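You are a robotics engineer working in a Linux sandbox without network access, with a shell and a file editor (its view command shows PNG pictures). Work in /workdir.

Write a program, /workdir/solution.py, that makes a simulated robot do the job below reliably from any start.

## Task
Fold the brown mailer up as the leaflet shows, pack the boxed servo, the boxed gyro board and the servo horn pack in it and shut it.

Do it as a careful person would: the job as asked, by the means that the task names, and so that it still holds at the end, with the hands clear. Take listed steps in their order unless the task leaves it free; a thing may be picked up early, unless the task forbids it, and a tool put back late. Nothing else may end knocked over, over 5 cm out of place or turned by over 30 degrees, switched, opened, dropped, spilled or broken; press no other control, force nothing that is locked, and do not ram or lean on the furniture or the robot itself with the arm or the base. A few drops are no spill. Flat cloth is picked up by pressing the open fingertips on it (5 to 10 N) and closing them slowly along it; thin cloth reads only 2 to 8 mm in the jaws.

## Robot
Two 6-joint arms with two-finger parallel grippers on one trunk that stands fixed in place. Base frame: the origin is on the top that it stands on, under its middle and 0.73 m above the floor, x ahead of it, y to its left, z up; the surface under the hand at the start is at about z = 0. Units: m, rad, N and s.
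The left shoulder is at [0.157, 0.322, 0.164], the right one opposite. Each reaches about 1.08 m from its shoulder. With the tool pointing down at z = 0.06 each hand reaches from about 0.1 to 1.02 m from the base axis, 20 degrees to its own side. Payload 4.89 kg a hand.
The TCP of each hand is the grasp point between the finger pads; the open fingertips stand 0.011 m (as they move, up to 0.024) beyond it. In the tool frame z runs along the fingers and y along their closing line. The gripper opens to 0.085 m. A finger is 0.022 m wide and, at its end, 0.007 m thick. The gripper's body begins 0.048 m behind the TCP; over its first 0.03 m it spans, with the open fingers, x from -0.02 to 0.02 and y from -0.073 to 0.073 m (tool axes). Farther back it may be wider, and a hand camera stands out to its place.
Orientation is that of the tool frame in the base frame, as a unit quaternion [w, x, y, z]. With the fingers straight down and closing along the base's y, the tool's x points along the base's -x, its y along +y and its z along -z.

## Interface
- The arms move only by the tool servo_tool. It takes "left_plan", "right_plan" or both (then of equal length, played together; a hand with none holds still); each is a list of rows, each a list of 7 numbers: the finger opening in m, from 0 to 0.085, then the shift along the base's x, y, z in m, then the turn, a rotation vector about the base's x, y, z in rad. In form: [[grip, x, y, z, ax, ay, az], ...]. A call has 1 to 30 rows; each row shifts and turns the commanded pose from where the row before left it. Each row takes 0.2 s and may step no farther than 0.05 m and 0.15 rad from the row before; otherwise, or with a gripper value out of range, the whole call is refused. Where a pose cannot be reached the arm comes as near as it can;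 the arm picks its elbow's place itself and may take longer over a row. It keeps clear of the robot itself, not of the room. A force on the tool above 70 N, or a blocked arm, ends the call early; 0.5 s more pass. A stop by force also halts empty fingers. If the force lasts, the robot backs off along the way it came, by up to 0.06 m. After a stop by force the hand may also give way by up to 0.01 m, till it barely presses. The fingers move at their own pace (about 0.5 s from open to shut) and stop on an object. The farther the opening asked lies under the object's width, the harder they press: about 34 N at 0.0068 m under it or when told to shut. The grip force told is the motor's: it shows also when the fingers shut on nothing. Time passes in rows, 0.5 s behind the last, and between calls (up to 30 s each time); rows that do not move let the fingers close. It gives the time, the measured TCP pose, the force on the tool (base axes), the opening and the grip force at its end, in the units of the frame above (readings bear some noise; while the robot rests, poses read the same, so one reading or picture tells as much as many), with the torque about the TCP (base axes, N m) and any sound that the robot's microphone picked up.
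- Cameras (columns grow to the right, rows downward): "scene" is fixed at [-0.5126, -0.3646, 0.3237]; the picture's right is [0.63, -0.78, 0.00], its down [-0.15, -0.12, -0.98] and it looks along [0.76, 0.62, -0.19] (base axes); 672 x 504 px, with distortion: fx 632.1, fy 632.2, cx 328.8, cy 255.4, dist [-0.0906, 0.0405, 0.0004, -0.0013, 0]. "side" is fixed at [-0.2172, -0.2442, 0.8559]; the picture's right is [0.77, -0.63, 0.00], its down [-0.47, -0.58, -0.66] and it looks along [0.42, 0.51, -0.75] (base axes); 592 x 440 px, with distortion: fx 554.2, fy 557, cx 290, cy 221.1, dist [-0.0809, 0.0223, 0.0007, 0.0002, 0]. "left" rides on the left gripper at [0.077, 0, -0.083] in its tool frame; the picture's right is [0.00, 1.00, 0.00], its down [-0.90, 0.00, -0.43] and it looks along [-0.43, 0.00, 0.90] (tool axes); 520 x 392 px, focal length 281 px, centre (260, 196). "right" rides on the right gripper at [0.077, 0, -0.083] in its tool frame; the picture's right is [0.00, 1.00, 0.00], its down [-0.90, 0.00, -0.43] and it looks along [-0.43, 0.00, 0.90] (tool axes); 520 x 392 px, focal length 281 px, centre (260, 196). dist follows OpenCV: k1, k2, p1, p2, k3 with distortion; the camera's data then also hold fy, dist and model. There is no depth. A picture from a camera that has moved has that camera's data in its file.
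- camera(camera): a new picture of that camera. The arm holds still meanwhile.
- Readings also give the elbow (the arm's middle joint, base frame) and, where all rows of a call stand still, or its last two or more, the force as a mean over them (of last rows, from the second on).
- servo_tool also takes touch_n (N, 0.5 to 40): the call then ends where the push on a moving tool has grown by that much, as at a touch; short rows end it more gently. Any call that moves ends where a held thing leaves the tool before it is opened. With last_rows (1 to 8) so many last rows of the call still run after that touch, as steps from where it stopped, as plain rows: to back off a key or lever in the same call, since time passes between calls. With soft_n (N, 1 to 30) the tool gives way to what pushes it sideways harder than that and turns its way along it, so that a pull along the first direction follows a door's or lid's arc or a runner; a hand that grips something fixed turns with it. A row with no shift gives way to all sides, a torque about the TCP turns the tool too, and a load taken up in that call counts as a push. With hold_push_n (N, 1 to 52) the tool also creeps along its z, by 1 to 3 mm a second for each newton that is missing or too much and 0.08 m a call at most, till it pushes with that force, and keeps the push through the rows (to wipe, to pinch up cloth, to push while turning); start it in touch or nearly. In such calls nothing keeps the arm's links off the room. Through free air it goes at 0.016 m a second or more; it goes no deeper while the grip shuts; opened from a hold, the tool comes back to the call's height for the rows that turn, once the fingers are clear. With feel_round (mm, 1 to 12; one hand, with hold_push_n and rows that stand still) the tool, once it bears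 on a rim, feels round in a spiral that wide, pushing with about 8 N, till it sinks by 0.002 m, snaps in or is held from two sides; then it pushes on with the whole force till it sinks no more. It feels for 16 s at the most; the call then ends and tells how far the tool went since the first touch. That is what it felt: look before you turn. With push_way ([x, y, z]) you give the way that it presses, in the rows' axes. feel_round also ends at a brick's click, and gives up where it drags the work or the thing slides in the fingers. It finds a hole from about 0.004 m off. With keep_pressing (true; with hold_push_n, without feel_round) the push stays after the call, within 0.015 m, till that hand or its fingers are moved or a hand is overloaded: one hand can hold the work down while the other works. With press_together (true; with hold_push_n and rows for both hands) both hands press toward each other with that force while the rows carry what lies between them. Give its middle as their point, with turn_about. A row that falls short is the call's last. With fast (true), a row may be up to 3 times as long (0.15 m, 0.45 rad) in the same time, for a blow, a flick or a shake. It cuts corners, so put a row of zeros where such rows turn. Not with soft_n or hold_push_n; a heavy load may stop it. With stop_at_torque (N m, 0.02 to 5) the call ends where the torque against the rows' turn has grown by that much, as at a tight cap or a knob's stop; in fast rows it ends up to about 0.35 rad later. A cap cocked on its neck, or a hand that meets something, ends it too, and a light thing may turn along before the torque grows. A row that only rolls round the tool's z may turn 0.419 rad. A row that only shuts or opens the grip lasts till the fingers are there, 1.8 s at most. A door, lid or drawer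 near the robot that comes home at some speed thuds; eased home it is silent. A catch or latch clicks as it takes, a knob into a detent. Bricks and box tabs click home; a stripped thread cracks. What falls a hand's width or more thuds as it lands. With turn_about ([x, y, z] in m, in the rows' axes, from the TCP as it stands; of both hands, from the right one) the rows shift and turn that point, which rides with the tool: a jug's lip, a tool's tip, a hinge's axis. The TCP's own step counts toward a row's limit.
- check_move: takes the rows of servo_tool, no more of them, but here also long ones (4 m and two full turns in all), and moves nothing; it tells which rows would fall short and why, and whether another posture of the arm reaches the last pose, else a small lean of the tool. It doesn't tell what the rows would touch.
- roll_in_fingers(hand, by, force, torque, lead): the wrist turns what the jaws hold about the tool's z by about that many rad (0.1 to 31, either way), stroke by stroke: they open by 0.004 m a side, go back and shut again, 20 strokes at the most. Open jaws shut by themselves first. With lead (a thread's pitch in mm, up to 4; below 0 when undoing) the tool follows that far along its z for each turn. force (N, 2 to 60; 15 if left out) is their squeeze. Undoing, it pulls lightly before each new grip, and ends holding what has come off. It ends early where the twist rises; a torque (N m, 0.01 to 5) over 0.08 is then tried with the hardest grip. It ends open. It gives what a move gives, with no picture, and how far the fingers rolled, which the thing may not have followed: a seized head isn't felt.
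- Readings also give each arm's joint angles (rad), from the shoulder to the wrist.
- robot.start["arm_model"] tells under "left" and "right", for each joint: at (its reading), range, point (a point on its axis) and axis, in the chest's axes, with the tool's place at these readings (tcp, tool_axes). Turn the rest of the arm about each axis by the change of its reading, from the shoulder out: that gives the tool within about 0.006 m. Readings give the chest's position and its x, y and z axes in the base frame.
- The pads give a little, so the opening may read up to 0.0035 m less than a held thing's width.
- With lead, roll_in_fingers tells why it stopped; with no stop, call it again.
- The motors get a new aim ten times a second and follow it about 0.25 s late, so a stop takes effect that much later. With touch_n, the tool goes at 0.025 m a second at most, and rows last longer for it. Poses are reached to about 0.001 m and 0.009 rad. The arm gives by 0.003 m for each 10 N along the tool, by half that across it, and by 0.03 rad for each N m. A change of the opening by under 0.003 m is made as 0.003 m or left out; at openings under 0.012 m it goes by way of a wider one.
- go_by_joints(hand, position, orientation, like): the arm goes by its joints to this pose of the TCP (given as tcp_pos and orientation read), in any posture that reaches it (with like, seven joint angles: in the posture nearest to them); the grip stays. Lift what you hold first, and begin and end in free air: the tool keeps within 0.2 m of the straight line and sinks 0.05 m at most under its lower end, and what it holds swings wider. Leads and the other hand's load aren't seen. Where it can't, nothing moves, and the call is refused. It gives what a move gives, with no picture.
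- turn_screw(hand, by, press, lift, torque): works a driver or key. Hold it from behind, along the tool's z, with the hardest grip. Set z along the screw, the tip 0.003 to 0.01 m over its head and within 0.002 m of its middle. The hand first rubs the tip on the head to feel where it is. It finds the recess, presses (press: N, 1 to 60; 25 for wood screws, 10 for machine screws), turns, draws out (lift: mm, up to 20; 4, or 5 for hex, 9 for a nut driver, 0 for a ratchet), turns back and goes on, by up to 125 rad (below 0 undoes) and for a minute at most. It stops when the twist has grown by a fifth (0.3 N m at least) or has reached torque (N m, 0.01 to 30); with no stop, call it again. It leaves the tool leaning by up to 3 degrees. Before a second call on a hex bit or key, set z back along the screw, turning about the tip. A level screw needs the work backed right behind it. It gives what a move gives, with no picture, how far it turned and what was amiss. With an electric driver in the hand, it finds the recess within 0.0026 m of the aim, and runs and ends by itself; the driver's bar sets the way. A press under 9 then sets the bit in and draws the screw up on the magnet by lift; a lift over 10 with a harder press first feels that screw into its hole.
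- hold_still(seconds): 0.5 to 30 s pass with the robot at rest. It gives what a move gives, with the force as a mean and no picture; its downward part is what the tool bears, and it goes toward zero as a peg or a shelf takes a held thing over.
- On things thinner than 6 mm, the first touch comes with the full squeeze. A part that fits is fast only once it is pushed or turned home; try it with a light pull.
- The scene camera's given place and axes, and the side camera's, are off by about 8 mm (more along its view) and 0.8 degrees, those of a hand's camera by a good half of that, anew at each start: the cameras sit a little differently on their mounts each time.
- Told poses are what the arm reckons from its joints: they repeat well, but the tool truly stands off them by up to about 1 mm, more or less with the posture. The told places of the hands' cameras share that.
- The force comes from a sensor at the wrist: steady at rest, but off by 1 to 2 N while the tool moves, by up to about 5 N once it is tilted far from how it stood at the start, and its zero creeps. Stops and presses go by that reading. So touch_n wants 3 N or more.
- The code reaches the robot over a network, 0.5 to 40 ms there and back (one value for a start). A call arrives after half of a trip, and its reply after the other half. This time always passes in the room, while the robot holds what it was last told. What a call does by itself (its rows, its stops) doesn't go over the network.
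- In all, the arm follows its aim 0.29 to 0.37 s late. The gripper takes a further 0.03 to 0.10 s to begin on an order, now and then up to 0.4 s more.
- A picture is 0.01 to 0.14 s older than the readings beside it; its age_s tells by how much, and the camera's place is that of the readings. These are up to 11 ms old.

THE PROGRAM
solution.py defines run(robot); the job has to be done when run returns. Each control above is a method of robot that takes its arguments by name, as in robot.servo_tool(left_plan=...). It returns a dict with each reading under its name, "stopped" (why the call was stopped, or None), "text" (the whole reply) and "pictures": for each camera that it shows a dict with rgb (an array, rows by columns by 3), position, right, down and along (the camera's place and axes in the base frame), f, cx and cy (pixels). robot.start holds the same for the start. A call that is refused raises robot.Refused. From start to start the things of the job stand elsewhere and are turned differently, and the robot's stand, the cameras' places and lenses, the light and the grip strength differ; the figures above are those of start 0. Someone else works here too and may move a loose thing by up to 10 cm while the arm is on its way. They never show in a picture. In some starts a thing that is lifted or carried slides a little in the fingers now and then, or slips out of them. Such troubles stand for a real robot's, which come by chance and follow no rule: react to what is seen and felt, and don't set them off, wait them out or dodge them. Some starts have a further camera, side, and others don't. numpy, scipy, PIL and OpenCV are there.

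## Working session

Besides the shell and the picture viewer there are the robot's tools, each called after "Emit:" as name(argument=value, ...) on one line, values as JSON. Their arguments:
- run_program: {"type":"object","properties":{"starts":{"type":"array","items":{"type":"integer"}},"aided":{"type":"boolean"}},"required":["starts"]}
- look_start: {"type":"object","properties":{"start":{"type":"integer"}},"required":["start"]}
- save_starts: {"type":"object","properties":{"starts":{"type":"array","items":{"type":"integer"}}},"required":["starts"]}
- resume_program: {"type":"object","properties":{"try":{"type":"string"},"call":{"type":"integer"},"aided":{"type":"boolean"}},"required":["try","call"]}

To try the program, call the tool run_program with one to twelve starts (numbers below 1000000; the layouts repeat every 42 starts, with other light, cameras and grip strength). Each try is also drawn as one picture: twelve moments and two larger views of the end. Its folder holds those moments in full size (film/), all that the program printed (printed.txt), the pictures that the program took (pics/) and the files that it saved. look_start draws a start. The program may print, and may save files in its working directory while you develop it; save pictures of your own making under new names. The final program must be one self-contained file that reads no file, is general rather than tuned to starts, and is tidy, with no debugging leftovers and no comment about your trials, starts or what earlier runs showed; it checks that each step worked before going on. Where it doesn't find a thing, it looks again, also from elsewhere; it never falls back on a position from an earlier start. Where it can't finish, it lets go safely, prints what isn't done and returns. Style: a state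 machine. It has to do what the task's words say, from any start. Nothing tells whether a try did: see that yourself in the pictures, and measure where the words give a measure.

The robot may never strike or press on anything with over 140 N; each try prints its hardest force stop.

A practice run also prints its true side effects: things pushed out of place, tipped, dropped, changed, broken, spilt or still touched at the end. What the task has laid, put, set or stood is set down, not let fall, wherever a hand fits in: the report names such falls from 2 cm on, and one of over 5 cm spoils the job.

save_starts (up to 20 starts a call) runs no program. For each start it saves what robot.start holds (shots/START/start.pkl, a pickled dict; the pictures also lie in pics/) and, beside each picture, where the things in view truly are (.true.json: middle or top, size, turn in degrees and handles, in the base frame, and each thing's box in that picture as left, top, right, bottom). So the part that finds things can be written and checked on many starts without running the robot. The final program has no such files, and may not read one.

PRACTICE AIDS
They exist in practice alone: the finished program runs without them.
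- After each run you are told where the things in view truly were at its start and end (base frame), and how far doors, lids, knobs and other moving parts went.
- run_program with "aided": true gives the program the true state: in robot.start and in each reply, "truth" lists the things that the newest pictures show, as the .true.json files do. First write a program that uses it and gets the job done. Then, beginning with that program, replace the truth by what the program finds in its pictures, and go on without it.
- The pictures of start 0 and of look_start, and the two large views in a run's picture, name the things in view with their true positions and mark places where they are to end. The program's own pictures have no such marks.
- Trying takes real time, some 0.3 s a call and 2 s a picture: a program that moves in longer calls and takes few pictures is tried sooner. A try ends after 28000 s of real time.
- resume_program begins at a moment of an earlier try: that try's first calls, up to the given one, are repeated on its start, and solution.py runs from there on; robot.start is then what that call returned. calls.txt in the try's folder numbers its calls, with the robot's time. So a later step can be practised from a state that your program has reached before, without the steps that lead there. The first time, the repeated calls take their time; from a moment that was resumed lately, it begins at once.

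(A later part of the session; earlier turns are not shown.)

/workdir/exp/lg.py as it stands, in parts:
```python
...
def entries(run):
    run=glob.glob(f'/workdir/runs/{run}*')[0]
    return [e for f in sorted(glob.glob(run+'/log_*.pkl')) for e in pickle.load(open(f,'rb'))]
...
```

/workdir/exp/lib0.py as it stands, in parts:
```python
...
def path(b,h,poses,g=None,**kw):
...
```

```bash
cd /workdir; cat parts/p3_strokes.py
```

```text
# ---------------------------------------------------------------- strokes, in the mailer's own frame

WALKING_GAP = 0.05
FINGER_WIDTH, FINGER_THICK = 0.022, 0.007
PINCH_OPEN = 0.03
FRONT_TOP, FIRST_LIFT, BACK_LIFT, BACK_TOP, EAR_TOP, WING_TOP = 146, 95, 132, 140, 162, 160
GRIP_HEIGHT = 5.0
PACKING_LEAN = 8


class Stroke:
    """A way for one hand: named parts, each a list of (pose, opening, folds reached there)."""

    def __init__(self, folds, touches, **notes):
        self.folds, self.touches, self.notes = folds, touches, notes
        self.parts = {"come": []}

    def add(self, part, pose, opening=0.0, folds=None):
        self.parts.setdefault(part, []).append((pose, opening, {**self.folds, **(folds or {})}))

    def come(self, pose, opening, *offsets):
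        """The approach: from the first offset (mm) through the others to the pose."""
        for offset in (*offsets, (0, 0, 0)):
            self.add("come", (pose[0] + np.multiply(offset, MM), pose[1]), opening)

    def leave(self, key, *offsets):
        pose, opening, folds = key
        for offset in offsets:
            self.add("leave", (pose[0] + np.multiply(offset, MM), pose[1]), opening, folds)

    @cached_property
    def spot(self):
        """Tells a hold from other holds."""
        place, axes = self.parts["come"][-1][0]
        return tuple(np.round([*place, *axes.flat], 4))

    @cached_property
    def samples(self):
        """Keys that lie about 3 cm apart, with the ends of all parts."""
        kept = []
        for keys in self.parts.values():
            for key in keys:
                far = not kept or np.linalg.norm(key[0][0] - kept[-1][0][0]) + 0.25 * np.linalg.norm(
                    turn_between(key[0][1], kept[-1][0][1])) > 0.03
                if far or key is keys[-1]:
                    kept.append(key)
        return kept


def tool(camera_side, lean=0.0, toward=0.0, sx=1, sy=1):
    """Tool axes from degrees, mirrored in X or Y where sx or sy is negative."""
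    return np.diag([sx, sy, 1]) @ tool_axes(camera_side * DEG, lean * DEG, toward * DEG) @ np.diag([1, sx * sy, 1])


def between(first, last, share):
    return np.add(first, share * np.subtract(last, first))


def steps(first, last, step):
    return np.linspace(first, last, int(abs(last - first) / step) + 2)


def touch_pose(folds, panel, flat, axes, opening=0.0, off=0.0):
    """The pose in which the fingertips' nearest corner or edge lies on a panel's outer face."""
    frame, shift = panel_frames(folds)[panel]
    into = frame[:, 2]
    sizes = np.array([FINGER_WIDTH / 2, FINGER_THICK + opening / 2])
    corner = axes[:, :2] @ (sizes * np.clip(into @ axes[:, :2] / 0.15, -1, 1))
    return tip_pose((frame @ [*flat, -off] + shift) * MM - corner, axes, opening)


def edge_pose(contact, inward, upright, finger, engaged, pitch, roll=0.0, yaw=0.0):
    """The pose in which one finger's side bears on a card's edge, some mm above its tip."""
    along = np.cross(UP, inward)
    tilt = turn(UP * yaw * DEG) @ turn(inward * roll * DEG) @ turn(-along * pitch * DEG)
    offset = finger * (WALKING_GAP + FINGER_THICK) / 2 * along + FINGER_WIDTH / 2 * inward + engaged * MM * UP
    return tip_pose(contact - tilt @ offset, tilt @ upright, WALKING_GAP)


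# The two fingers take turns to bear on the edge and lift it, while the free one reaches lower:
# (finger, mm of it below the edge, height of the edge, pitch, roll, yaw), and the rows to get there.
WALK = [((1, 3, 3, 0, 0, -3), 0), ((1, 3, 11.5, 0, 8, -3), 4), ((1, 3, 11.5, 0, 8, 0), 2), ((-1, 11, 11.5, 0, 8, 0), 0),
        ((-1, 11, 11.5, 0, 8, 3), 2), ((-1, 11, 20, 0, -8, 3), 6), ((-1, 11, 20, 0, -8, 0), 2), ((1, 19, 20, 0, -8, 0), 0),
        ((1, 19, 20, 0, -8, -3), 2), ((1, 19, 21, 0, 0, -3), 3), ((1, 19, 21, 0, 0, 0), 2), ((1, 19, 30, 25, 0, 0), 6)]


def raising(folds, panel, touches, reach, top, camera, pitch):
    """Lifts a flat panel by the edge that lies reach mm from its crease and folds it to an angle."""
    _, crease, way, _ = PANELS[panel]
    outward = np.array([*way, 0.0])
    along = np.cross(UP, -outward)
    hinge = np.array([*crease, 0.0])
    bearing = np.arctan2(way[1], way[0])
    upright = tool_axes(bearing + camera * DEG)
    stroke = Stroke(folds, touches, inward=-outward)

    def on_edge(finger, engaged, high, *tilts):
        spot = hinge + np.sqrt(reach ** 2 - (high - CARD) ** 2) * outward + high * UP
        return edge_pose(spot * MM + finger * (WALKING_GAP + FINGER_THICK) / 2 * along, -outward, upright,
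                         finger, engaged, *tilts)

    def pose_at(angle):
        lean = np.interp(angle, [35, 65], [25, pitch])
        if angle + lean < 90:
            return on_edge(0, 19, CARD + (reach - 1.5) * np.sin(angle * DEG), lean)
        return touch_pose({**folds, panel: angle}, panel, (hinge + (reach - 17) * outward)[:2],
                          turn(-along * lean * DEG) @ upright, WALKING_GAP)

    start = np.arcsin(27 / reach) / DEG
    if folds[panel] > start + 3:
        start = folds[panel] - 3
        first = pose_at(start)
        stroke.come((first[0] + 12 * outward * MM, first[1]), WALKING_GAP, 10 * outward + 70 * UP)
    else:
        first = on_edge(*WALK[0][0])
        stroke.come((first[0] + (9 * outward + 8 * UP) * MM, first[1]), WALKING_GAP, 70 * UP)
        stroke.add("felt", first, WALKING_GAP)
        for (before, _), (after, rows) in zip(WALK, WALK[1:]):
            for row in range(rows):
                stroke.add("walk", on_edge(*between(before, after, (row + 1) / rows)), WALKING_GAP)
    for angle in steps(start, top, 5)[1:]:
        stroke.add("fold", pose_at(angle), WALKING_GAP, {panel: angle})
    for key in stroke.parts["fold"][-2::-1]:
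        if key[2][panel] > sprung_back(top) - 8:
            stroke.add("back", *key)
    last = stroke.parts["back"][-1]
    stroke.leave((last[0], last[1], {panel: sprung_back(top)}), 15 * outward, 20 * outward + 60 * UP)
    return stroke


def sprung_back(angle):
    """The angle at which a crease rests after it was held at this one."""
    return 0.64 * angle - 7


def front_strokes(folds):
    touches = ("front", "left front ear", "right front ear")
    return [raising(folds, "front", touches, -FRONT_EDGE - WALL_Y, FRONT_TOP, camera, pitch)
            for camera, pitch in ((0, 0), (0, 25), (180, 0), (180, 25))]


def back_strokes(folds, top):
    return [raising(folds, "back", ("lid", "flap"), FLAP_EDGE - WALL_Y, top, camera, pitch)
            for pitch in (25, 5) for camera in (0, 180)]


def lift_strokes(folds, side):
    return [raising(folds, side + " outer", side_panels(side), SIDE_EDGE - SIDE_X, 80, camera, pitch)
            for camera, pitch in ((0, 10), (180, 10))]


def sweeping(folds, panel, flat, top, axes_at, come, leave, sink=0.0):
    """Pushes an upright panel round its crease with the shut fingertips, and then some mm straight down."""
    stroke = Stroke(folds, (panel,))
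    start, rest = folds[panel], sprung_back(top + sink)
    stroke.come(touch_pose(folds, panel, flat, axes_at(start / top), off=9), 0.0, *come)
    for angle in steps(start, top, 8):
        pose = touch_pose({**folds, panel: angle}, panel, flat, axes_at(angle / top))
        stroke.add("fold", pose, 0.0, {panel: angle})
    if sink:
        stroke.add("fold", (pose[0] - sink * MM * UP, pose[1]), 0.0, {panel: top + 0.7 * sink})
    for key in stroke.parts["fold"][-2::-1]:
        if key[2][panel] > rest - 10:
            stroke.add("back", *key)
    last = stroke.parts["back"][-1]
    stroke.leave((last[0], 0.0, {panel: rest}), *leave)
    return stroke


def back_press_strokes(folds, sink):
    """Folds the raised back wall far forward, close to its crease, so that the lid's own crease takes no load."""
    start = folds["back"]

    def axes_at(angle, camera, last, toward):
        lean = np.interp(angle, [start, 125], [115 - start + 12 * (camera != 90), last])
        return tool(camera, lean, toward)

    return [sweeping(folds, "back", (0, WALL_Y + 50), BACK_TOP, lambda share: axes_at(share * BACK_TOP, *style),
                     [(0, 50, 45)], [(0, 15, 5), (0, 55, 45)], sink)
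            for style in ((90, 20, 90), (90, 0, 90), (0, 20, 90), (180, 20, 90), (0, 0, 90), (180, 0, 90))]


def back_ear_strokes(folds, side):
    """Comes in well behind an ear, which may be bent back, and folds it forward."""
    s, ear = SIDES[side], side + " back ear"
    wall, start = turn([(folds["back"] - 90) * DEG, 0, 0]), folds[ear] - 8
    outward = heading(max(0.0, -start) * DEG) * [s, 1, 0]

    def axes_at(share, first, last):
        bent_back = max(0.0, -share * EAR_TOP)
        return wall @ tool(*between(first, last, max(0.0, share)) + (bent_back, 0, bent_back), s)

    styles = [((315, 45, 5), (250, 30, -60)), ((270, 55, -10), (270, 30, -60)), ((270, 45, 5), (240, 25, -40)),
              ((270, 45, -20), (240, 25, -40)), ((45, 45, -20), (20, 45, -35)), ((90, 55, 5), (50, 45, -35))]
    return [sweeping(folds | {ear: start}, ear, (s * 128, WALL_Y + 13), EAR_TOP, lambda share: axes_at(share, *style),
                     [60 * outward + 25 * UP, 30 * outward], [(s * 20, -5, 5), (s * 50, -10, 50)])
            for style in styles]


def front_ear_strokes(folds, side):
    s = SIDES[side]
    styles = [((270, 15, -30), (270, 15, 20)), ((270, 15, -30), (270, 30, -10)), ((225, 15, -30), (225, 15, 20)),
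              ((315, 30, -20), (300, 15, 10)), ((90, 30, -70), (90, 30, -10))]
    return [sweeping(folds, side + " front ear", (s * 126, -WALL_Y - 18), 160,
                     lambda share: tool(*between(first, last, share), s),
                     [(s * 10, -5, 70), (0, -5, 0)], [(s * 10, 0, 5), (s * 20, 0, 70)])
            for first, last in styles]


def upright_strokes(folds, side):
    """Pushes the back wall forward, by the root of a wing, till its ears stand on the base."""
    s = SIDES[side]
    wing = side + " wing"
    strokes = []
    start = min(folds["back"], 80) - 3
    for camera, lean in ((270, 28), (315, 28), (0, 28), (90, 28), (180, 38), (45, 28)):
        axes = tool(camera, lean, 35, s)
        stroke = Stroke(folds, (wing,))

        def pose_at(back, lid=0.0, off=0.0):
            return touch_pose({**folds, "back": back, "lid": lid}, wing, (s * 104, LID_Y + 68), axes, off=off)

        stroke.come(pose_at(start, min(0.0, folds["lid"]), 10), 0.0, (s * 45, 25, 50))
        for back, lid in [(back, 0) for back in steps(start, 91, 5)] + [(91, 6)]:
            stroke.add("fold", pose_at(back, lid), 0.0, {"back": max(back, folds["back"]), "lid": lid})
        for back in (91, 88, 85, 82, 78):
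            stroke.add("back", pose_at(back), 0.0, {"back": max(back, 87)})
        stroke.leave(stroke.parts["back"][-1], (s * 45, 25, 50))
        strokes.append(stroke)
    return strokes


def roll_strokes(folds, side):
    """One finger rolls the inner wall over the ears while the other backs the outer wall, or first rights a sprung one."""
    s = SIDES[side]
    names = side_panels(side)
    strokes = []
    for camera, lean in ((270, 8), (270, 22)):
        axes = tool(camera, lean, 270)
        stroke = Stroke(folds, (*names, side + " front ear", side + " back ear"))

        def spot_at(angles, radius):
            return on_panel({**folds, **dict(zip(names, angles))}, names[2], (s * (INNER_X + radius), -4, 0))

        def key_at(angles, radius, opening=WALKING_GAP, finger_edge=FINGER_THICK):
            spot = spot_at(angles, radius)
            if sum(angles) < 90:
                spot[0] = spot_at(angles, SIDE_EDGE - INNER_X)[0]
            pose = tip_pose(spot * MM + [s * (opening / 2 + finger_edge), 0, 0], axes, opening)
            return pose, opening, {**folds, **dict(zip(names, angles))}

        def backing(outer, opening, off=0.0):
            tilt, bent = turn([0, s * 18 * DEG, 0]), {**folds, names[0]: outer}
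            spot = on_panel(bent, names[0], (s * (TOP_X - 10), -4, 0)) + [s * off, 0, 0]
            return tip_pose(spot * MM - tilt[:, 0] * s * opening / 2, tilt @ axes, opening), opening, bent

        start = [folds[name] for name in names]
        if start[1] > 20:
            stroke.come(*backing(start[0], 0.08, 16)[:2], (s * 10, 0, 80))
            for outer, opening in [(outer, 0.08) for outer in steps(start[0], 89, 8)] + [(89, 0.06), (89, 0.045)]:
                stroke.add("fold", *backing(outer, opening))
        else:
            first = key_at(start, 42)[0]
            stroke.come((first[0] + [s * 0.015, 0, -0.004], axes), WALKING_GAP, (s * 10, 0, 70))
            for share in steps(0, 1, 0.2)[1:]:
                stroke.add("fold", *key_at(between(start, (88, 8, 8), share), 42))
            for top, inner, radius in ((20, 10, 40), (32, 12, 36), (45, 12, 32), (58, 12, 30), (70, 12, 30), (80, 14, 32)):
                stroke.add("fold", *key_at((90, top, inner), radius))
        for inner, radius in ((14, 36), (28, 39), (40, 44), (52, 48), (61, 50), (69, 50), (76, 49), (83, 48), (88, 48)):
            opening = (SIDE_X + 2 - s * spot_at((90, 90, inner), radius)[0]) * MM
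            stroke.add("shut", *key_at((90, 90, inner), radius, opening, 0.0))
        last = stroke.parts["shut"][-1]
        stroke.leave((last[0], PINCH_OPEN, last[2]), (0, 0, 0), -75 * axes[:, 2])
        for high in (88, 74):
            stroke.add("seat", tip_pose(np.array([s * 88, 0, high]) * MM, tool(camera, lean - 8, 270)), 0.0, last[2])
        strokes.append(stroke)
    return strokes


def wing_strokes(folds, side):
    """One finger folds a wing over while the other backs the lid."""
    s = SIDES[side]
    wing = side + " wing"
    strokes = []
    for camera, lean in ((0, 50), (0, 62), (180, 68)):
        axes = tool(camera, lean, 0, s)
        corner = FINGER_WIDTH / 2 * np.array([s * np.cos(lean * DEG), 0, -np.sin(lean * DEG)])
        stroke = Stroke(folds, (wing, "lid"))
        lid_back = on_panel(folds, "lid", (0, LID_Y + 60, 0))[1]

        def key_at(angle, off=0.0):
            depth = np.interp(angle, [90, 150], [43, 37])
            spot = on_panel({**folds, wing: angle}, wing, (s * (WING_X + depth), LID_Y + 62, -off))
            opening = WALKING_GAP if angle < 90 else min(WALKING_GAP, (lid_back - spot[1]) * MM)
            behind = opening / 2 + FINGER_THICK * np.clip((95 - angle) / 10, 0, 1)
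            return tip_pose(spot * MM + corner + [0, behind, 0], axes, opening), opening, {wing: angle}

        stroke.come(key_at(0, 12)[0], WALKING_GAP, (s * 45, 0, 45))
        for angle in steps(0, WING_TOP, 8):
            stroke.add("fold", *key_at(angle))
        for angle in (140, 125, 110, 95, 82):
            stroke.add("back", *key_at(angle))
        last = stroke.parts["back"][-1]
        stroke.leave((last[0], last[1], {wing: 93}), (s * 15, 0, 5), (s * 50, 0, 50))
        strokes.append(stroke)
    return strokes


def lid_shape(folds, lid, flap):
    """The folds with the lid this far forward of upright, and the flap at this angle to it."""
    return folds | {"lid": lid + 90 - folds["back"], "flap": flap}


FLAP_BENT, FLAP_REST = (-20, 104), (-6, 56)


def flap_strokes(folds):
    """Takes the flap loosely between the fingers and bends it forward, with the lid leant back."""
    strokes = []
    first = (folds["lid"] + folds["back"] - 90, folds["flap"])
    for camera, x in ((0, 0), (180, 0), (0, 25), (180, -25)):
        stroke = Stroke(folds, ("lid", "flap"))

        def key_at(angles, opening=0.004):
            bent, axes = lid_shape(folds, *angles), turn([sum(angles) * DEG, 0, 0]) @ tool(camera)
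            return tip_pose(on_panel(bent, "flap", (x, FLAP_Y + 12, CARD / 2)) * MM, axes, opening), opening, bent

        pose = key_at(first, PINCH_OPEN)[0]
        stroke.come(pose, PINCH_OPEN, -75 * pose[1][:, 2])
        for share in steps(0, 1, 0.06):
            stroke.add("fold", *key_at(between(first, FLAP_BENT, share)))
        for share in (0.33, 0.67, 1):
            stroke.add("back", *key_at(between(FLAP_BENT, FLAP_REST, share)))
        free = key_at(FLAP_REST, PINCH_OPEN)
        stroke.leave(free, (0, 0, 0), -65 * free[0][1][:, 2])
        strokes.append(stroke)
    return strokes


# The lid's angle from upright, the flap's fold, how far from its crease a finger bears on it, and the hand's forward lean.
TUCK = [(0, 35, 44, -25), (0, 55, 42, -25), (0, 72, 39, -25), (2, 88, 36, -22), (8, 100, 34, -13), (18, 110, 33, -5),
        (30, 116, 32, 3), (42, 118, 32, 13), (53, 118, 32, 22), (62, 115, 32, 28), (67, 110, 32, 30)]
TUCK_GAP = 0.036


def lid_strokes(folds):
    """One finger bends the flap under and puts it in behind the front wall, while the other brings the lid down and home."""
    strokes = []
    start = min(folds["lid"] + folds["back"] - 90, 55)
    for camera, x in ((0, 0), (180, 0), (0, 25), (180, -25)):
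        stroke = Stroke(folds, ("lid", "flap", "front"))

        def key_at(lid, flap, panel, y, lean, opening, aside):
            bent, tilt = lid_shape(folds, lid, flap), turn([lean * DEG, 0, 0])
            return tip_pose(on_panel(bent, panel, (x, y, 0)) * MM + aside * tilt[:, 1], tilt @ tool(camera), opening), opening, bent

        for lid, flap, radius, lean in TUCK:
            ahead = start * max(0, 1 - lid / 62)
            edge = FINGER_THICK * np.clip((90 + lean - lid - flap) / 9, 0, 1)
            stroke.add("fold", *key_at(lid + ahead, flap, "flap", FLAP_Y + radius, lean + ahead, TUCK_GAP, TUCK_GAP / 2 + edge))
        for lid, lean, opening in ((69, 16, 0.04), (72, 0, 0.044), (80, 0, 0.044), (88, 0, 0.044)):
            stroke.add("shut", *key_at(lid, 180 - lid, "lid", FLAP_Y - 30, lean, opening, -opening / 2))
        place, axes = stroke.parts["fold"][0][0]
        stroke.come((place + [0, 0.008, 0.008], axes), TUCK_GAP, (0, 15, 40))
        stroke.leave(stroke.parts["shut"][-1], 70 * UP)
        strokes.append(stroke)
    return strokes


def grasp_stroke(name, camera, lean, toward):
    """Takes a part between the fingers or sets it down, in the part's own frame."""
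    span = PARTS[name][0][1 - round(camera / 90) % 2] * MM
    stroke = Stroke({}, (), span=span, lean=lean)
    high = GRIP_HEIGHT * MM + FINGER_WIDTH / 2 * np.sin(lean * DEG)
    stroke.come(tip_pose(high * UP, tool(camera, lean, toward), span), span + 0.024, 85 * UP, 30 * UP)
    return stroke


def packing_grasps(name):
    return [grasp_stroke(name, camera, PACKING_LEAN, camera) for camera in (0, 180)]


@lru_cache(maxsize=None)
def any_grasps(name):
    return [grasp_stroke(name, camera + askew, lean, camera + askew + back) for askew in (0, 14, -14) for lean in (0, 12, 22, 33, 45)
            for camera in (0, 180, 90, 270) for back in ((0, 180) if lean else (0,))]


def packing_strokes(folds, name, x, end):
    """Sets a part down in the mailer at x, with its length along Y, and pushes it along to end."""
    grasp = packing_grasps(name)[0]
    span = grasp.notes["span"]
    place, axes = Placed((x * MM, -0.003), 270 * DEG).place(grasp.parts["come"][-1][0])
    stroke = Stroke(folds, (), span=span)
    stroke.come((place + CARD * MM * UP, axes), span, (0, -5, 100), (0, 0, 30), (0, 0, 12))
    stroke.leave((stroke.parts["come"][-1][0], span + 0.008, folds), (0, 0, 25), (0, -5, 85))
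    if end != x:
        behind = np.sign(x - end) * (span / 2 + FINGER_THICK) / MM
        for spot, high in ((x + 1.3 * behind, 45), (x + 1.3 * behind, 10), (end + behind, 10), (x + behind, 10), (x + behind, 95)):
            stroke.add("push", tip_pose(np.array([spot, -3, high]) * MM, axes))
    return [stroke]


# Places on the flat blank's rim where a fingertip can push, each with the heading into the card.
PUSH_SPOTS = [((s * x, y), 90 + s * (inward - 90)) for s in (-1, 1) for x, y, inward in (
    (30, FRONT_EDGE, 90), (75, FRONT_EDGE, 90), (140, -88, 180), (172, -53, 90), (204, -52, 90), (SIDE_EDGE + 2, -32, 180),
    (SIDE_EDGE + 2, 32, 180), (204, 52, 270), (172, 53, 270), (140, 88, 180), (135, 185, 180), (110, 212, 250),
    (77, 252, 180), (36, FLAP_EDGE, 270))]
# The fingers push with their narrow side, or overhang the card: their flat side would ride up on it.
PUSH_STYLES = [(camera, lean, toward) for lean, toward in ((0, 0), (25, 0), (25, 90), (25, 270)) for camera in (0, 180)] + [(90, 25, 0), (270, 25, 0)]
BLANK_MIDDLE, BLANK_RADIUS = np.array([0.0, 40.0, 0.0]), 125.0


def slid(blank, spot, bearing, length):
    """Where the flat blank gets to when a spot of it is pushed some mm, toward a bearing that turns with it."""
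    arm, force = np.array([*spot, 0.0]) - BLANK_MIDDLE, heading(bearing * DEG)
    spin = np.cross(arm, force)[2] / BLANK_RADIUS ** 2
    way = length / np.linalg.norm(force + spin * np.cross(UP, arm))
    angle = spin * way
    middle = BLANK_MIDDLE + way * np.sinc(angle / 2 / np.pi) * heading(bearing * DEG + angle / 2)
    return Mailer(blank.world(middle - turn(angle * UP) @ BLANK_MIDDLE), blank.yaw + angle, blank.folds)


@lru_cache(maxsize=None)
def pushing(spot, inward, style, veer=0, length=0):
    """Slides the flat blank by its rim with the shut fingertips, which rest on the table."""
    camera, lean, toward = style
    axes, into = tool(inward + camera, lean, inward + toward), heading(inward * DEG)
    sizes = np.array([FINGER_WIDTH / 2, FINGER_THICK])
    tip = np.array([*spot, 0.0]) * MM - into * (sizes @ np.abs(into @ axes[:, :2])) + UP * (sizes @ np.abs(axes[2, :2]))
    pose = tip_pose(tip, axes)
    stroke = Stroke({}, ())
    stroke.come((pose[0] + (9 * UP - 8 * into) * MM, axes), 0.0, 65 * UP)
    if length:
        for way in steps(0, length, 15):
            stroke.add("push", slid(Mailer((0, 0), 0), spot, inward + veer, way).place(pose))
        stroke.leave(stroke.parts["push"][-1], 3 * UP - 3 * into, 70 * UP - 3 * into)
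    return stroke


def pressing(folds, spot, touches, axes, force, opening=0.0):
    """Holds the mailer down with the fingertips."""
    stroke = Stroke(folds, touches, press=force)
    pose = tip_pose(np.multiply(spot, MM), axes, opening)
    stroke.come((pose[0] + 0.012 * UP, axes), opening, -80 * axes[:, 2])
    stroke.add("hold", (pose[0] + 0.002 * UP, axes), opening)
    return stroke


def pinching(folds, x, lean, camera):
    """Holds the mailer by its front wall."""
    stroke = Stroke(folds, ("front",))
    axes = tool(camera, lean, 0)
    pose = tip_pose(np.array([x, -WALL_Y, 36]) * MM, axes, CARD * MM)
    stroke.come(pose, 0.04, -70 * axes[:, 2])
    stroke.add("hold", pose)
    return stroke


def carrying_strokes(folds):
    return [pinching(folds, x, lean, camera) for x, lean in ((0, 0), (30, 20), (-30, -20)) for camera in (0, 180)]


def base_holds(folds):
    return [pressing(folds, (s * x, 35, CARD), ("base",), tool(camera, lean, toward, s), 30)
            for x, camera, lean, toward in ((45, 90, 35, 90), (45, 45, 35, 45), (0, 135, 20, 45)) for s in SIDES.values()]


def side_holds(folds):
    return [pressing(folds, (s * 148, -22, CARD), (side + " outer",), tool(camera, lean, toward, s), 35)
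            for camera, lean, toward in ((20, 30, 20), (-20, 30, -20), (50, 30, 50), (320, 42, 50))
            for side, s in SIDES.items()]


def front_holds(folds, side):
    """Holds that leave this side free."""
    s = SIDES[side]
    return [pinching(folds, -s * x, -s * lean, camera)
            for x, lean in ((50, 15), (55, 0), (55, 28)) for camera in (90 + 90 * s, 90 - 90 * s)]


def top_holds(folds):
    """Holds on the top of a finished side wall."""
    return [pressing(folds, (s * 99, y, 65), side_panels(side), tool(0, 20, 0, s), 28, 0.045)
            for y in (-10, 10) for side, s in SIDES.items()]
```

```bash
cd /workdir; cat parts/p5_pictures.py parts/p6_room.py; cat exp/aid.py; cat /tmp/mt2.py; cat exp/lg.py
```

```text
# ---------------------------------------------------------------- pictures

SIGHT_LINE = unit([-0.24, 0, 0.97])
FIELD_OF_VIEW = np.array([0.88, 0.66])
CARD_WARMTH, CARD_GREEN, GREEN_WEIGHT = 0.48, 0.05, 6.0
MOUNT_SPREAD = np.array([0.003, 0.003, 0.004, 0.006, 0.006, 0.006])


def camera_pose(pose):
    return pose[0] + pose[1] @ CAMERA_PLACE, pose[1] @ CAMERA_AXES


def unblocked(eye, points, shapes):
    """Which points can be seen from the eye past all the balls."""
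    centres = (shapes[:, :3] - eye).astype(np.float32)
    apart = np.linalg.norm(centres, axis=1) > shapes[:, 3] + 0.025
    centres, radii = centres[apart], shapes[apart, 3] + 0.003
    far = np.linalg.norm(points - eye, axis=1, keepdims=True).astype(np.float32)
    toward = ((points - eye) / far).astype(np.float32) @ centres.T
    along = np.clip(toward, 0, far)
    return np.all(along * (along - 2 * toward) > (radii ** 2 - (centres ** 2).sum(1)).astype(np.float32), axis=1)


def in_view(camera, points, shapes):
    seen = (points - camera[0]) @ camera[1]
    return np.all(np.abs(seen[:, :2]) < FIELD_OF_VIEW * seen[:, 2:], axis=1) & unblocked(camera[0], points, shapes)


def view_poses(target, distance, slants):
    """TCP poses that aim the hand's camera at a target, from each (tilt, bearing) in degrees."""
    for tilt, bearing in slants:
        back = np.cos(tilt * DEG) * UP + np.sin(tilt * DEG) * heading(bearing * DEG)
        for side in range(0, 360, 20):
            upright = tool_axes(side * DEG)
            axis = np.cross(upright @ SIGHT_LINE, -back)
            axes = turn(axis / np.sinc(np.arcsin(np.linalg.norm(axis)) / np.pi)) @ upright
            yield target + distance * back - axes @ CAMERA_PLACE, axes


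class Picture:
    """A hand camera's picture, with the parts that the robot itself hides."""

    def __init__(self, hand, data, shapes):
        self.hand = hand
        self.rgb = np.asarray(data["rgb"])
        self.told = np.array(data["position"]), np.column_stack([data["right"], data["down"], data["along"]])
        self.focal, self.middle = data["f"], np.array([data["cx"], data["cy"]]) - 0.5
        self.mount(np.zeros(6))
        self.shade = np.log(cv2.GaussianBlur(self.rgb.astype(np.float32), (0, 0), 0.7) + 6)
        self.grey = self.shade.mean(2)
        rows, columns = self.rgb.shape[:2]
        self.pixels = np.dstack(np.meshgrid(np.arange(columns), np.arange(rows))).astype(np.float32)
        coarse = self.eye + 2 * self.rays(self.pixels[2::4, 2::4])
        clear = unblocked(self.eye, coarse.reshape(-1, 3), shapes).reshape(coarse.shape[:2]).astype(np.uint8)
        self.clear = cv2.erode(cv2.resize(clear, (columns, rows), interpolation=cv2.INTER_NEAREST), np.ones((9, 9)))

    def mount(self, error):
        """Sets how far the camera sits off its told place and axes."""
        self.eye, self.axes = self.told[0] + self.told[1] @ error[:3], self.told[1] @ turn(error[3:])

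    def balance(self, grey):
        """Sets how warm and how green each pixel is beside the table's grey."""
        red, green, blue = np.moveaxis(self.shade - grey, 2, 0)
        self.warm, self.green = np.float32(red - blue), np.float32(green - (red + blue) / 2)
        self.card = (self.warm + GREEN_WEIGHT * self.green) / (CARD_WARMTH + GREEN_WEIGHT * CARD_GREEN)
        self.votes = np.clip(4 * self.card - 2, -1, 1) * self.clear

    def project(self, points):
        seen = (np.asarray(points) - self.eye) @ self.axes
        return np.where(seen[..., 2:] > 0.02, self.middle + self.focal * seen[..., :2] / seen[..., 2:], -999.0)

    def rays(self, pixels):
        flat = (np.asarray(pixels, float) - self.middle) / self.focal
        return np.concatenate([flat, np.ones_like(flat[..., :1])], -1) @ self.axes.T

    def ground(self, pixels, height=0.0):
        rays = self.rays(pixels)
        return self.eye + rays * (height - self.eye[2]) / np.minimum(rays[..., 2:], -1e-3)

    def shows(self, pixels):
        return sample(self.clear, pixels, cv2.INTER_NEAREST) > 0


def sample(image, pixels, way=cv2.INTER_LINEAR):
    """The image's values at an array of pixels; zero beyond its rim."""
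    pixels = np.asarray(pixels, np.float32)
    rows = pixels.reshape(-1, pixels.shape[-2] if pixels.ndim > 2 else 1, 2)
    values = cv2.remap(image, rows, None, way, borderMode=cv2.BORDER_CONSTANT)
    return values.reshape(pixels.shape[:-1] + image.shape[2:])


# ---------------------------------------------------------------- the table and what stands on it

FLOOR_WARMTH = 0.14
TABLE_BACK = -0.05
CLAMP = (-0.09, 0.0)
GRAIN = 0.02


def table_grey(pictures):
    """The table's colour in these pictures of one camera: the least warm of the common colours before the robot."""
    shades = []
    for picture in pictures:
        spots = picture.ground(picture.pixels[::4, ::4])
        near = (np.abs(spots[..., 0] - 0.18) < 0.16) & (np.abs(spots[..., 1]) < 0.48) & (picture.clear[::4, ::4] > 0)
        shades.append(picture.shade[::4, ::4][near])
    shades = np.vstack(shades)
    shades -= shades.mean(1, keepdims=True)
    warmth = shades[:, 0] - shades[:, 2]
    return np.median(shades[np.abs(warmth - np.percentile(warmth, 15)) < 0.12], axis=0)


def table_bounds(pictures, mailer):
    """The corners of the table top, within the arms' room: it ends where the warmer floor shows."""
    xs, ys = (np.arange(low, high, 0.005) for low, high in zip(ROOM_LOW, ROOM_HIGH))
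    grid = np.dstack([*np.meshgrid(xs, ys, indexing="ij"), np.zeros((len(xs), len(ys)))])
    floor, seen = np.zeros(grid.shape[:2]), np.zeros(grid.shape[:2])
    for picture in pictures:
        pixels = picture.project(grid)
        shown = picture.shows(pixels) & (sample(cv2.dilate(Model(mailer).silhouette(picture), np.ones((9, 9))), pixels) == 0)
        floor += shown * (sample(cv2.GaussianBlur(picture.warm, (0, 0), 1), pixels) > FLOOR_WARMTH)
        seen += shown

    def ends(places, floor, seen, middle):
        gone = (seen.sum(1) > 15) & (floor.sum(1) > 0.6 * seen.sum(1))
        return max([places[0], *places[gone & (places < -middle)]]), min([places[-1], *places[gone & (places > middle)]])

    back, front = ends(xs - 0.12, floor[:, np.abs(ys) < 0.45], seen[:, np.abs(ys) < 0.45], 0.15)
    rows = (xs > 0.05) & (xs < min(front + 0.1, 0.35))
    right, left = ends(ys, floor[rows].T, seen[rows].T, 0.45)
    return np.array([max(back + 0.12, TABLE_BACK), right]), np.array([front + 0.12, left])


def texture(picture):
    return picture.grey - cv2.GaussianBlur(picture.grey, (0, 0), 2.5)


def standing_points(first, second):
    """Points on things that stand up from the table, from two pictures taken a little apart."""
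    here, there = texture(first), texture(second)
    corners = np.float32([[100, 100], [400, 100], [400, 300], [100, 300]])

    def mean(image):
        return cv2.blur(image, (11, 11))

    def likeness(height):
        warp = cv2.getPerspectiveTransform(np.float32(second.project(first.ground(corners, height))), corners)
        moved, clear = (cv2.warpPerspective(image, warp, here.shape[::-1]) for image in (there, second.clear))
        both = cv2.erode(first.clear * clear, np.ones((11, 11)))
        return both * mean(here * moved) / np.sqrt((mean(here ** 2) + GRAIN ** 2) * (mean(moved ** 2) + GRAIN ** 2))

    heights = first.eye[2] * (1 - 1 / np.arange(0.92, 2.3, 0.025))
    scores = np.array([likeness(height) for height in heights])
    best, top = scores.argmax(0), scores.max(0)
    rival = np.where(np.abs(np.arange(len(heights))[:, None, None] - best) > 3, scores, 0).max(0)
    standing = (top > 0.7) & (top > rival + 0.15) & (heights[best] > 0.035) & (best < len(heights) - 1)
    return first.ground(first.pixels[standing], heights[best[standing], None])


def obstacle_cloud(points):
    """Thins the points out, drops strays, and carries all but the pole's clamp down to the table; low ones get a skirt."""
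    cells, counts = np.unique(np.round(points / 0.015), axis=0, return_counts=True)
    cells = cells[counts >= 8] * 0.015
    if len(cells):
        tree = cKDTree(cells)
        cells = cells[np.logical_and(*(tree.query_ball_point(cells, reach, return_length=True) >= least for reach, least in ((0.04, 8), (0.1, 36))))]
    loose = cells[np.linalg.norm(cells[:, :2] - CLAMP, axis=1) > 0.075]
    columns = [loose * [1, 1, share] for share in np.linspace(0, 1, 14)]
    skirts = [loose[loose[:, 2] < 0.05] * [1, 1, 0] + 0.022 * heading(angle) for angle in np.arange(8) * np.pi / 4]
    return thinned(np.vstack([cells, *columns, *skirts, FAR_AWAY]), 0.0075)


# ---------------------------------------------------------------- finding the parts

BEARINGS = np.array([heading(angle)[:2] for angle in np.arange(24) * np.pi / 12])
INSIDE = lifted(list(itertools.product(range(-81, 82, 3), range(-51, 52, 3))), 20.0)


def part_colour(picture, name):
    """How strongly each pixel has this part's colour."""
    first_hue, last_hue = PARTS[name][1]
    strength, hue = cv2.cartToPolar(picture.warm, 3 * picture.green, angleInDegrees=True)
    return strength * ((hue > first_hue) & (hue < last_hue) & (picture.shade.max(2) > np.log(20)))


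def lies_within(pictures, name, mailer):
    """Whether a patch of the part's colour shows on the mailer's floor."""
    spots, model, areas = mailer.world(INSIDE), Model(mailer), [0.0]
    for picture in pictures:
        pixels = picture.project(spots)
        coloured = sample(cv2.medianBlur(part_colour(picture, name), 3), pixels) > PARTS[name][2]
        areas.append(9.0 * (coloured & picture.shows(pixels) & model.exposed(picture.eye, spots)).sum())
    return max(areas) > 200


def find_parts(picture, name):
    """Every patch of this part's colour that has its shape, as (misfit in metres, part)."""
    size, strength = PARTS[name][0], part_colour(picture, name)
    count, labels = cv2.connectedComponents(np.uint8(strength > 0.17))
    scale = picture.focal / picture.eye[2]
    areas = np.bincount(labels[strength > 0.45], minlength=count) / scale ** 2
    found = []
    for label in np.flatnonzero((areas > 0.0002) & (areas < 0.008)):
        pixels = picture.pixels[labels == label]
        if picture.shows(pixels).mean() < 0.6 or pixels.min() < 2 or np.any(pixels > picture.pixels[-3, -3]):
            continue
        extent = (pixels @ BEARINGS.T).max(0)

        def misses(values):
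            corners = picture.project(Part(name, values[:2], values[2]).cloud())
            return np.append((corners @ BEARINGS.T).max(0) + values[3] - extent, 2 * values[3])

        middle = picture.ground(pixels.mean(0), size[2] * MM)
        fit = min((least_squares(misses, [*middle[:2], yaw, 0.0], x_scale=[0.01, 0.01, 0.3, 3]) for yaw in (0, 0.8, 1.6, 2.4)),
                  key=lambda result: result.cost)
        far = np.linalg.norm(middle - picture.eye)
        found.append((np.sqrt(np.mean(fit.fun ** 2)) * far / picture.focal, Part(name, fit.x[:2], fit.x[2])))
    return found


# ---- development helpers
import pickle, os, time, traceback
np.set_printoptions(suppress=True, legacy='1.25')
RESUME, STOP, TROUBLES = None, None, 8
def truth_of(res):
    t = res.get('truth') or []; t = t['things'] if isinstance(t, dict) else t
    return {x['name'].replace('brown mailer ', ''): x for x in t}
def short(n): return n.replace('front wall','front').replace('back wall','back').replace('tuck flap','flap').replace('outer wall','outer').replace('inner wall','inner').replace('wall top','top').replace('lid wing','wing')
def abbr(n): return ''.join(w[0] for w in n.split()).upper() if ' ' in n else n
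def notes(r): return [l[:110] for l in r['text'].split('\n') if l and not l.startswith(('t:', 'left_', 'right_', 'chest', 'left joints', 'right joints', 'stops so far'))]
def ps(m): return f'({m.centre[0]:.3f},{m.centre[1]:.3f},{m.yaw/DEG%360:.1f})'
def true_mailer(t):
    f = {short(k): v['now'] for k, v in t.items() if 'now' in v and short(k) in PANELS}; pose = None
    for k in ('front wall', 'back wall'):
        if k in t:
            a = np.array(t[k]['axis']); yaw = np.arctan2(a[1], a[0]) + (np.pi if k == 'front wall' else 0)
            pose = (np.array(t[k]['pivot']) + turn(yaw * UP)[:, 1] * (0.0565 if k == 'front wall' else -0.0565), yaw)
    if 'brown mailer' in t: pose = (t['brown mailer']['centre'], t['brown mailer']['yaw'] * DEG)
    return pose, f
FITS = []; _measure = measure_mailer
def measure_mailer(*a):
    FITS.append(_measure(*a))
    if FITS[-1].agreement < GOOD_FIT: print(f'    poor fit {FITS[-1].agreement:.2f}/{FITS[-1].count} of {len(a[0])} pictures')
    return FITS[-1]
class Spy:
    def __init__(s, robot): s.robot = robot; s.start = robot.start; s.Refused = robot.Refused; s.last = None; s.n = 0; s.hp = ''
    def __getattr__(s, name):
        def call(**k):
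            r = s.last = getattr(s.robot, name)(**k); s.n += 1
            hp = [l for l in r['text'].split('\n') if 'hardest' in l]
            if hp and hp[0].split('hardest', 1)[1] != s.hp: s.hp = hp[0].split('hardest', 1)[1]; print(f'    #{s.n} PRESS', s.hp[:150])
            if name != 'camera' and ((r['stopped'] and 'touch_n' not in k) or 'heard' in r['text']): print(f'    #{s.n} t={r["t"]}', notes(r))
            return r
        return call
class DevJob(Job):
    def __init__(s, robot):
        s.spy = Spy(robot); Job.__init__(s, s.spy); s.tag = ''; s.t = {}; s.log = []; s.k = 0; take = s.eyes.take
        def logged(hand):
            p = take(hand); r = s.spy.last; t = truth_of(r); s.t.update(t); m = s.scene and s.scene.mailer
            d = {k: v for k, v in r['pictures'][hand].items() if k != 'rgb'}
            s.log.append(dict(hand=hand, data=d, png=cv2.imencode('.png', p.rgb)[1], joints={h: s.arms.joints(h) for h in HANDS}, opening={h: s.arms.opening(h) for h in HANDS},
                              truth=t, tag=s.tag, state=s.now, n=s.spy.n, belief=m and (m.centre, m.yaw, dict(m.folds)), mounts={h: s.eyes.mounts.errors.reshape(2, 6)[k] for k, h in enumerate(HANDS)}, greys=dict(s.eyes.greys)))
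            return p
        s.eyes.take = logged; s.now = None; s.cpu = time.process_time()
    def flush(s):
        if s.log: pickle.dump(s.log, open(f'log_{s.k:03d}.pkl', 'wb')); s.log = []
    def next_state(s):
        s.flush(); s.k += 1; sc = s.scene
        pickle.dump(dict(scene=sc and ((sc.low, sc.high), sc.obstacles, (sc.mailer.centre, sc.mailer.yaw, sc.mailer.folds), {n: (p.centre, p.yaw) for n, p in sc.parts.items()}),
                         free_front=s.free_front, done=s.done, rightings=s.rightings, upset=s.upset, rests=s.rests, mounts=(s.eyes.mounts.errors, s.eyes.mounts.sureness), greys=s.eyes.greys, grip=s.arms.grip, holder=s.holder,
                         hold=s.hold and (s.hold.folds, s.hold.touches, s.hold.notes, s.hold.parts)), open(f'state_{s.spy.n:04d}.pkl', 'wb'))
        s.now = Job.next_state(s)
        print(f'== #{s.spy.n} t={s.arms.reading["t"]:.0f} cpu={time.process_time() - s.cpu:.0f} {time.strftime("%H:%M:%S")}', end=' ')
        if STOP and s.now and (s.now[0] == STOP or (STOP == '*' and s.now[0] not in ('search', 'seek', 'recover'))): raise Trouble('dev stop')
        if s.tries['recover',] > TROUBLES: raise Trouble('dev stop: troubles')
        return s.now
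    def resume(s, path):
        d = pickle.load(open(path, 'rb')); b, o, m, parts = d['scene']
        s.scene = Scene(b, o, Mailer(*m)); s.scene.parts = {n: Part(n, *v) for n, v in parts.items()}
        s.eyes.greys, s.arms.grip, s.holder = (d[k] for k in ('greys', 'grip', 'holder'))
        s.done = d['done'] if 'done' in d else d['packed'] | ({'back'} if d['pressed'] else set()) | {x + ' wall' for x in SIDES if is_rolled(m[2], x)}
        s.free_front = d.get('free_front', 84.0)
        s.rightings, s.upset, s.rests = d.get('rightings', int(d.get('righted', 0))), d.get('upset', False), d.get('rests', s.rests)
        s.eyes.mounts = Mounts(np.concatenate([d['mounts'][h] for h in HANDS])) if isinstance(d['mounts'], dict) else Mounts(*d['mounts'])
        if d['hold']: f, t, n, p = d['hold']; s.hold = Stroke(f, t, **n); s.hold.parts = p
    def compare(s, tag, folds=False):
        pose, f = true_mailer(s.t); m = s.scene.mailer
        if pose is None:
            if folds: print('   ', tag, ps(m), ' '.join(f'{abbr(k)}={v:.0f}' for k, v in m.folds.items() if abs(v) > 3 and abs(v - 90) > 3))
            return None
        e = Mailer(*pose, m.folds | f); d = e.local(m.centre); tilt = s.t.get('brown mailer', {}).get('tilt')
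        if folds or e.apart(m) > 0.0025:
            print('   ', tag, ps(e), f'err {d[0]:.1f},{d[1]:.1f},{wrap(m.yaw - e.yaw) / DEG:.1f}', f'tilt {tilt}' if tilt else '',
                  ' '.join(f'{abbr(k)}={v:.0f}({m.folds[k]:.0f})' for k, v in sorted(f.items()) if abs(v - m.folds[k]) > 4 or (k == 'back' and v > 5)) if folds else '')
        return e
    def survey(s, slants):
        s.tag = 'survey'; Job.survey(s, slants); s.compare('survey', True); sc = s.scene
        print('    table', np.round([*sc.low, *sc.high], 2), 'obstacles', len(sc.obstacles), np.round([*sc.obstacles[:-1].min(0, initial=9), *sc.obstacles[:-1].max(0, initial=-9)], 2),
              {n[-5:]: (round(np.linalg.norm(p.centre[:2] - s.t[n]['centre'][:2]) * 1000), round(wrap(2 * (p.yaw - s.t[n]['yaw'] * DEG)) / 2 / DEG)) for n, p in sc.parts.items() if n in s.t})
    def glance(s, hand):
        s.tag = 'glance'; s.t = {}
        try: Job.glance(s, hand)
        except Trouble: s.compare('glance', True); raise
        if s.t: s.compare('glance')
        s.tag = ''
    def look(s, *a, **k):
        s.tag = 'look'; s.t = {}; measure = s.eyes.measure
        try: return Job.look(s, *a, **k)
        finally: s.compare(f'look {FITS[-1].agreement:.2f}/{FITS[-1].count}' if FITS else 'look', True); s.tag = ''
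    def prepare(s, op, *l):
        f = Job.prepare(s, op, *l); print(f'    fit {f.hand[0]}{op.strokes.index(f.stroke)} hold {[h.spot for h in op.holds].index(f.hold.spot) if f.hold else None} room {f.room * 1000:.0f} #{s.spy.n}'); return f
    def carry(s, *ops, **k):
        Job.carry(s, *ops, **k); print(f'    carried to {ps(s.scene.mailer)} #{s.spy.n}')
    def park(s, name, busy=FAR_AWAY):
        s.tag = 'park'; Job.park(s, name, busy); print(f'    parked {name[-5:]} {ps(s.scene.parts[name])} #{s.spy.n}')
    def push_blank(s, fit):
        print('    push', fit.hand, np.round(fit.stroke.parts['push'][0][0][0][:2] * 1000), '->', np.round(fit.stroke.parts['push'][-1][0][0][:2] * 1000)); Job.push_blank(s, fit)
    def place_blank(s):
        look = s.look
        def told(**k): print('    predicted', ps(s.scene.mailer), 'station', ps(s.station)); look(**k)
        s.look = told
        try: Job.place_blank(s)
        finally: del s.look
def run(robot):
    import contextlib
    with open('out.txt', 'w', buffering=1) as f, contextlib.redirect_stdout(f): dev_run(robot)
    L = open('out.txt').read().split('\n'); print('\n'.join([l[:90] for l in L if l.startswith('  ') and not l.startswith('   ')][:8] + [l[:150] for l in L[-3:]]))
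def dev_run(robot):
    job = DevJob(robot)
    if RESUME: job.resume(RESUME)
    try: job.run()
    except Exception: print(traceback.format_exc()[-900:])
    job.flush(); print('calls', job.spy.n, 't', job.arms.reading['t'], 'cpu', round(time.process_time() - job.cpu))
import sys; sys.path[:0]=['/workdir','/workdir/exp']
from lg import *
np.set_printoptions(precision=1,linewidth=160)
E=entries(sys.argv[1]); greys=E[-1]['greys']; k=0
for e in E:
    if e['n']>int(sys.argv[2]) or e['hand']!='left': continue
    t={}
    for x in E:
        if abs(x['n']-e['n'])<8 and x['state']==e['state'] and x['tag']==e['tag']: t.update(x['truth'])
    e['greys']=greys; pose,f=true_mailer(t)
    if pose is None or e['tag'] not in('look','survey','glance'): continue
    m=Mailer(*pose,f); p=pic_of(e)
    F=fit_mailer([p],m,Mounts(None,np.eye(12)*1e12)); d=F.mailer.centre-m.centre
    if F.count<60: continue
    off=''
    if e['tag']=='look':
        c=Mailer(*e['belief']).cloud()[::8]; R=p.told[1]@CAMERA_AXES.T; off=(p.told[0]+0.42*R@SIGHT_LINE-(c.min(0)+c.max(0))/2)*1000
    print(e['n'],e['tag'],f'{F.agreement:.2f}/{F.count}','world',d[:2]*1000,'cam',(d@p.told[1])[:2]*1000,f'yaw {wrap(F.mailer.yaw-m.yaw)/DEG:.1f}','right',p.told[1][:2,0],'q',e['joints']['left'],off)
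import pickle,sys,time,glob
sys.path[:0]=['/workdir','/workdir/exp']
from solution import *
np.set_printoptions(suppress=True, legacy='1.25', precision=4)
def short(n): return n.replace('front wall','front').replace('back wall','back').replace('tuck flap','flap').replace('outer wall','outer').replace('inner wall','inner').replace('wall top','top').replace('lid wing','wing')
def abbr(n): return ''.join(w[0] for w in n.split()).upper() if ' ' in n else n
def ps(m): return f'({m.centre[0]:.3f},{m.centre[1]:.3f},{m.yaw/DEG%360:.1f})'
def true_mailer(t):
    f = {short(k): v['now'] for k, v in t.items() if 'now' in v and short(k) in PANELS}; pose = None
    for k in ('front wall', 'back wall'):
        if k in t:
            a = np.array(t[k]['axis']); yaw = np.arctan2(a[1], a[0]) + (np.pi if k == 'front wall' else 0)
            pose = (np.array(t[k]['pivot']) + turn(yaw * UP)[:, 1] * (0.0565 if k == 'front wall' else -0.0565), yaw)
    if 'brown mailer' in t: pose = (t['brown mailer']['centre'], t['brown mailer']['yaw'] * DEG)
    return pose, f
def entries(run):
    run=glob.glob(f'/workdir/runs/{run}*')[0]
    return [e for f in sorted(glob.glob(run+'/log_*.pkl')) for e in pickle.load(open(f,'rb'))]
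def pic_of(e):
    shapes=np.vstack([Body(h,e['joints'][h],e['opening'][h]).whole for h in HANDS]+[POLE])
    p=Picture(e['hand'],e['data']|{'rgb':cv2.imdecode(e['png'],1)},shapes); p.entry=e; p.mount(e['mounts'][e['hand']])
    if e['greys']: p.balance(e['greys'][e['hand']])
    return p
def sheet(ims,cols,name='tmp',scale=1):
    ims=[cv2.resize(i,None,fx=scale,fy=scale,interpolation=cv2.INTER_AREA) if scale!=1 else i for i in ims]
    ims=[np.dstack([i]*3) if i.ndim==2 else i for i in ims]
    ims+= [ims[0]*0]*(-len(ims)%cols)
    cv2.imwrite(f'/workdir/v/{name}.jpg',np.vstack([np.hstack(ims[k:k+cols]) for k in range(0,len(ims),cols)])[:,:,::-1])
def label(im,t): im=im.copy(); cv2.putText(im,str(t),(4,16),0,0.55,(255,255,0),2); return im
if __name__=='__main__':
    run,a,b=sys.argv[1],int(sys.argv[2]),int(sys.argv[3]); E=[e for e in entries(run) if a<=e['n']<=b]
    if 'pics' in sys.argv:
        E=[e for e in E if 'all' in sys.argv or e['tag']!='extra']; sheet([label(cv2.imdecode(e['png'],1),f"{e['n']} {e['hand'][0]} {e['tag']}") for e in E],3 if len(E)<10 else 4,'tmp',1 if len(E)<10 else 0.8)
    else:
        for e in E:
            if e['tag']!='extra':
                pose,f=true_mailer(e['truth']); print(e['n'],e['state'],e['tag'],pose and ps(Mailer(*pose)),' '.join(f'{abbr(k)}={v:.0f}' for k,v in sorted(f.items()) if abs(v)>7 or k=='lid'))
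```

```bash
cd /workdir; cat /tmp/mock_all.txt; OMP_NUM_THREADS=1 python3 - <<'E'
import sys,glob; sys.path[:0]=['/workdir','/workdir/exp']
from lg import *
for r in sorted(glob.glob('runs/063_*')):
    E=entries(r[5:]); seen={}
    for e in E: seen.setdefault(e['hand'],e)
    print(r,{h:{k:v for k,v in e['data'].items() if k not in('position','right','down','along','age_s')} for h,e in seen.items()}, {h:np.round(v*1000,1) for h,v in E[-1]['mounts'].items()})
E
```

```text
runs/063_start104 {'right': {'f': 280.8, 'cx': 260.0, 'cy': 196.0}, 'left': {'f': 280.8, 'cx': 260.0, 'cy': 196.0}} {'left': array([ 5.5, -4.9,  1. ,  3. , 10.5, -0.4]), 'right': array([-2.2,  2. ,  0.7,  0.1, -1. , -0. ])}
runs/063_start107 {'right': {'f': 280.8, 'cx': 260.0, 'cy': 196.0}, 'left': {'f': 280.8, 'cx': 260.0, 'cy': 196.0}} {'left': array([-0.3,  0.1, -2.4,  0.9, -1. , -0.7]), 'right': array([ 0.3,  0.8, -1.7,  2.4, -3.2,  0.2])}
runs/063_start122 {'right': {'f': 280.8, 'cx': 260.0, 'cy': 196.0}, 'left': {'f': 280.8, 'cx': 260.0, 'cy': 196.0}} {'left': array([-1.7, -1.2, -6.5, -0.1,  5.4, -4.4]), 'right': array([ 1.1, -0.5,  5. , -7.4,  3.6,  5.7])}
runs/063_start125 {'right': {'f': 280.8, 'cx': 260.0, 'cy': 196.0}, 'left': {'f': 280.8, 'cx': 260.0, 'cy': 196.0}} {'left': array([  3.5,   4.4,  -2.5,   5.8,   5.1, -11.7]), 'right': array([ 1.5, -2.7,  5.3,  1.3,  0.8,  2.8])}
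runs/063_start85 {'right': {'f': 280.8, 'cx': 260.0, 'cy': 196.0}, 'left': {'f': 280.8, 'cx': 260.0, 'cy': 196.0}} {'left': array([-1.4, -2.9, 10.5, -0.1, -1.6,  1.9]), 'right': array([  1.2,   0.9,   3.8,  -6.3,  -0.4, -11.2])}
runs/063_start86 {'right': {'f': 280.8, 'cx': 260.0, 'cy': 196.0}, 'left': {'f': 280.8, 'cx': 260.0, 'cy': 196.0}} {'left': array([ 1.5,  2.7,  0.4,  1.7, -1.5, -1.3]), 'right': array([-1.7,  2.6, -3.5, -8.8,  3.6, -5.7])}
runs/063_start87 {'right': {'f': 280.8, 'cx': 260.0, 'cy': 196.0}, 'left': {'f': 280.8, 'cx': 260.0, 'cy': 196.0}} {'left': array([-0. ,  1.7, -1.8,  3.5,  9.4, -1.1]), 'right': array([-2.5,  3.4, -3.1, -7.6, -3.8,  0.6])}
runs/063_start88 {'right': {'f': 280.8, 'cx': 260.0, 'cy': 196.0}, 'left': {'f': 280.8, 'cx': 260.0, 'cy': 196.0}} {'left': array([ 4.4,  3.2, 10. ,  4. , -4. ,  9.9]), 'right': array([-6. ,  1.9,  0.6,  8.5, -3.3,  3.8])}
runs/063_start90 {'right': {'f': 280.8, 'cx': 260.0, 'cy': 196.0}, 'left': {'f': 280.8, 'cx': 260.0, 'cy': 196.0}} {'left': array([ 5.9, -3.8, 18.1,  3. ,  5. , 13.1]), 'right': array([ 5.2,  3.5,  0.6, -6.3, -3.7, -4.8])}
runs/063_start91 {'right': {'f': 280.8, 'cx': 260.0, 'cy': 196.0}, 'left': {'f': 280.8, 'cx': 260.0, 'cy': 196.0}} {'left': array([ -1.7,   1.8,  -5.4, -10.3,  -2.1,   4.2]), 'right': array([-2.1,  1.8, 11.5, -1.7, -3.8,  1.1])}
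runs/063_start92 {'right': {'f': 280.8, 'cx': 260.0, 'cy': 196.0}, 'left': {'f': 280.8, 'cx': 260.0, 'cy': 196.0}} {'left': array([ 1.2, -3. , -5.8,  3. , -8.2, -1.3]), 'right': array([ 3.7,  0.8, -1.1,  5.4, -1.6,  7.4])}
runs/063_start99 {'right': {'f': 280.8, 'cx': 260.0, 'cy': 196.0}, 'left': {'f': 280.8, 'cx': 260.0, 'cy': 196.0}} {'left': array([ 0.4,  0.8, -5.2, -0.3,  4.4, -6.5]), 'right': array([ 0.6,  3.5, -0.6,  8.2,  3.1,  1.1])}
```

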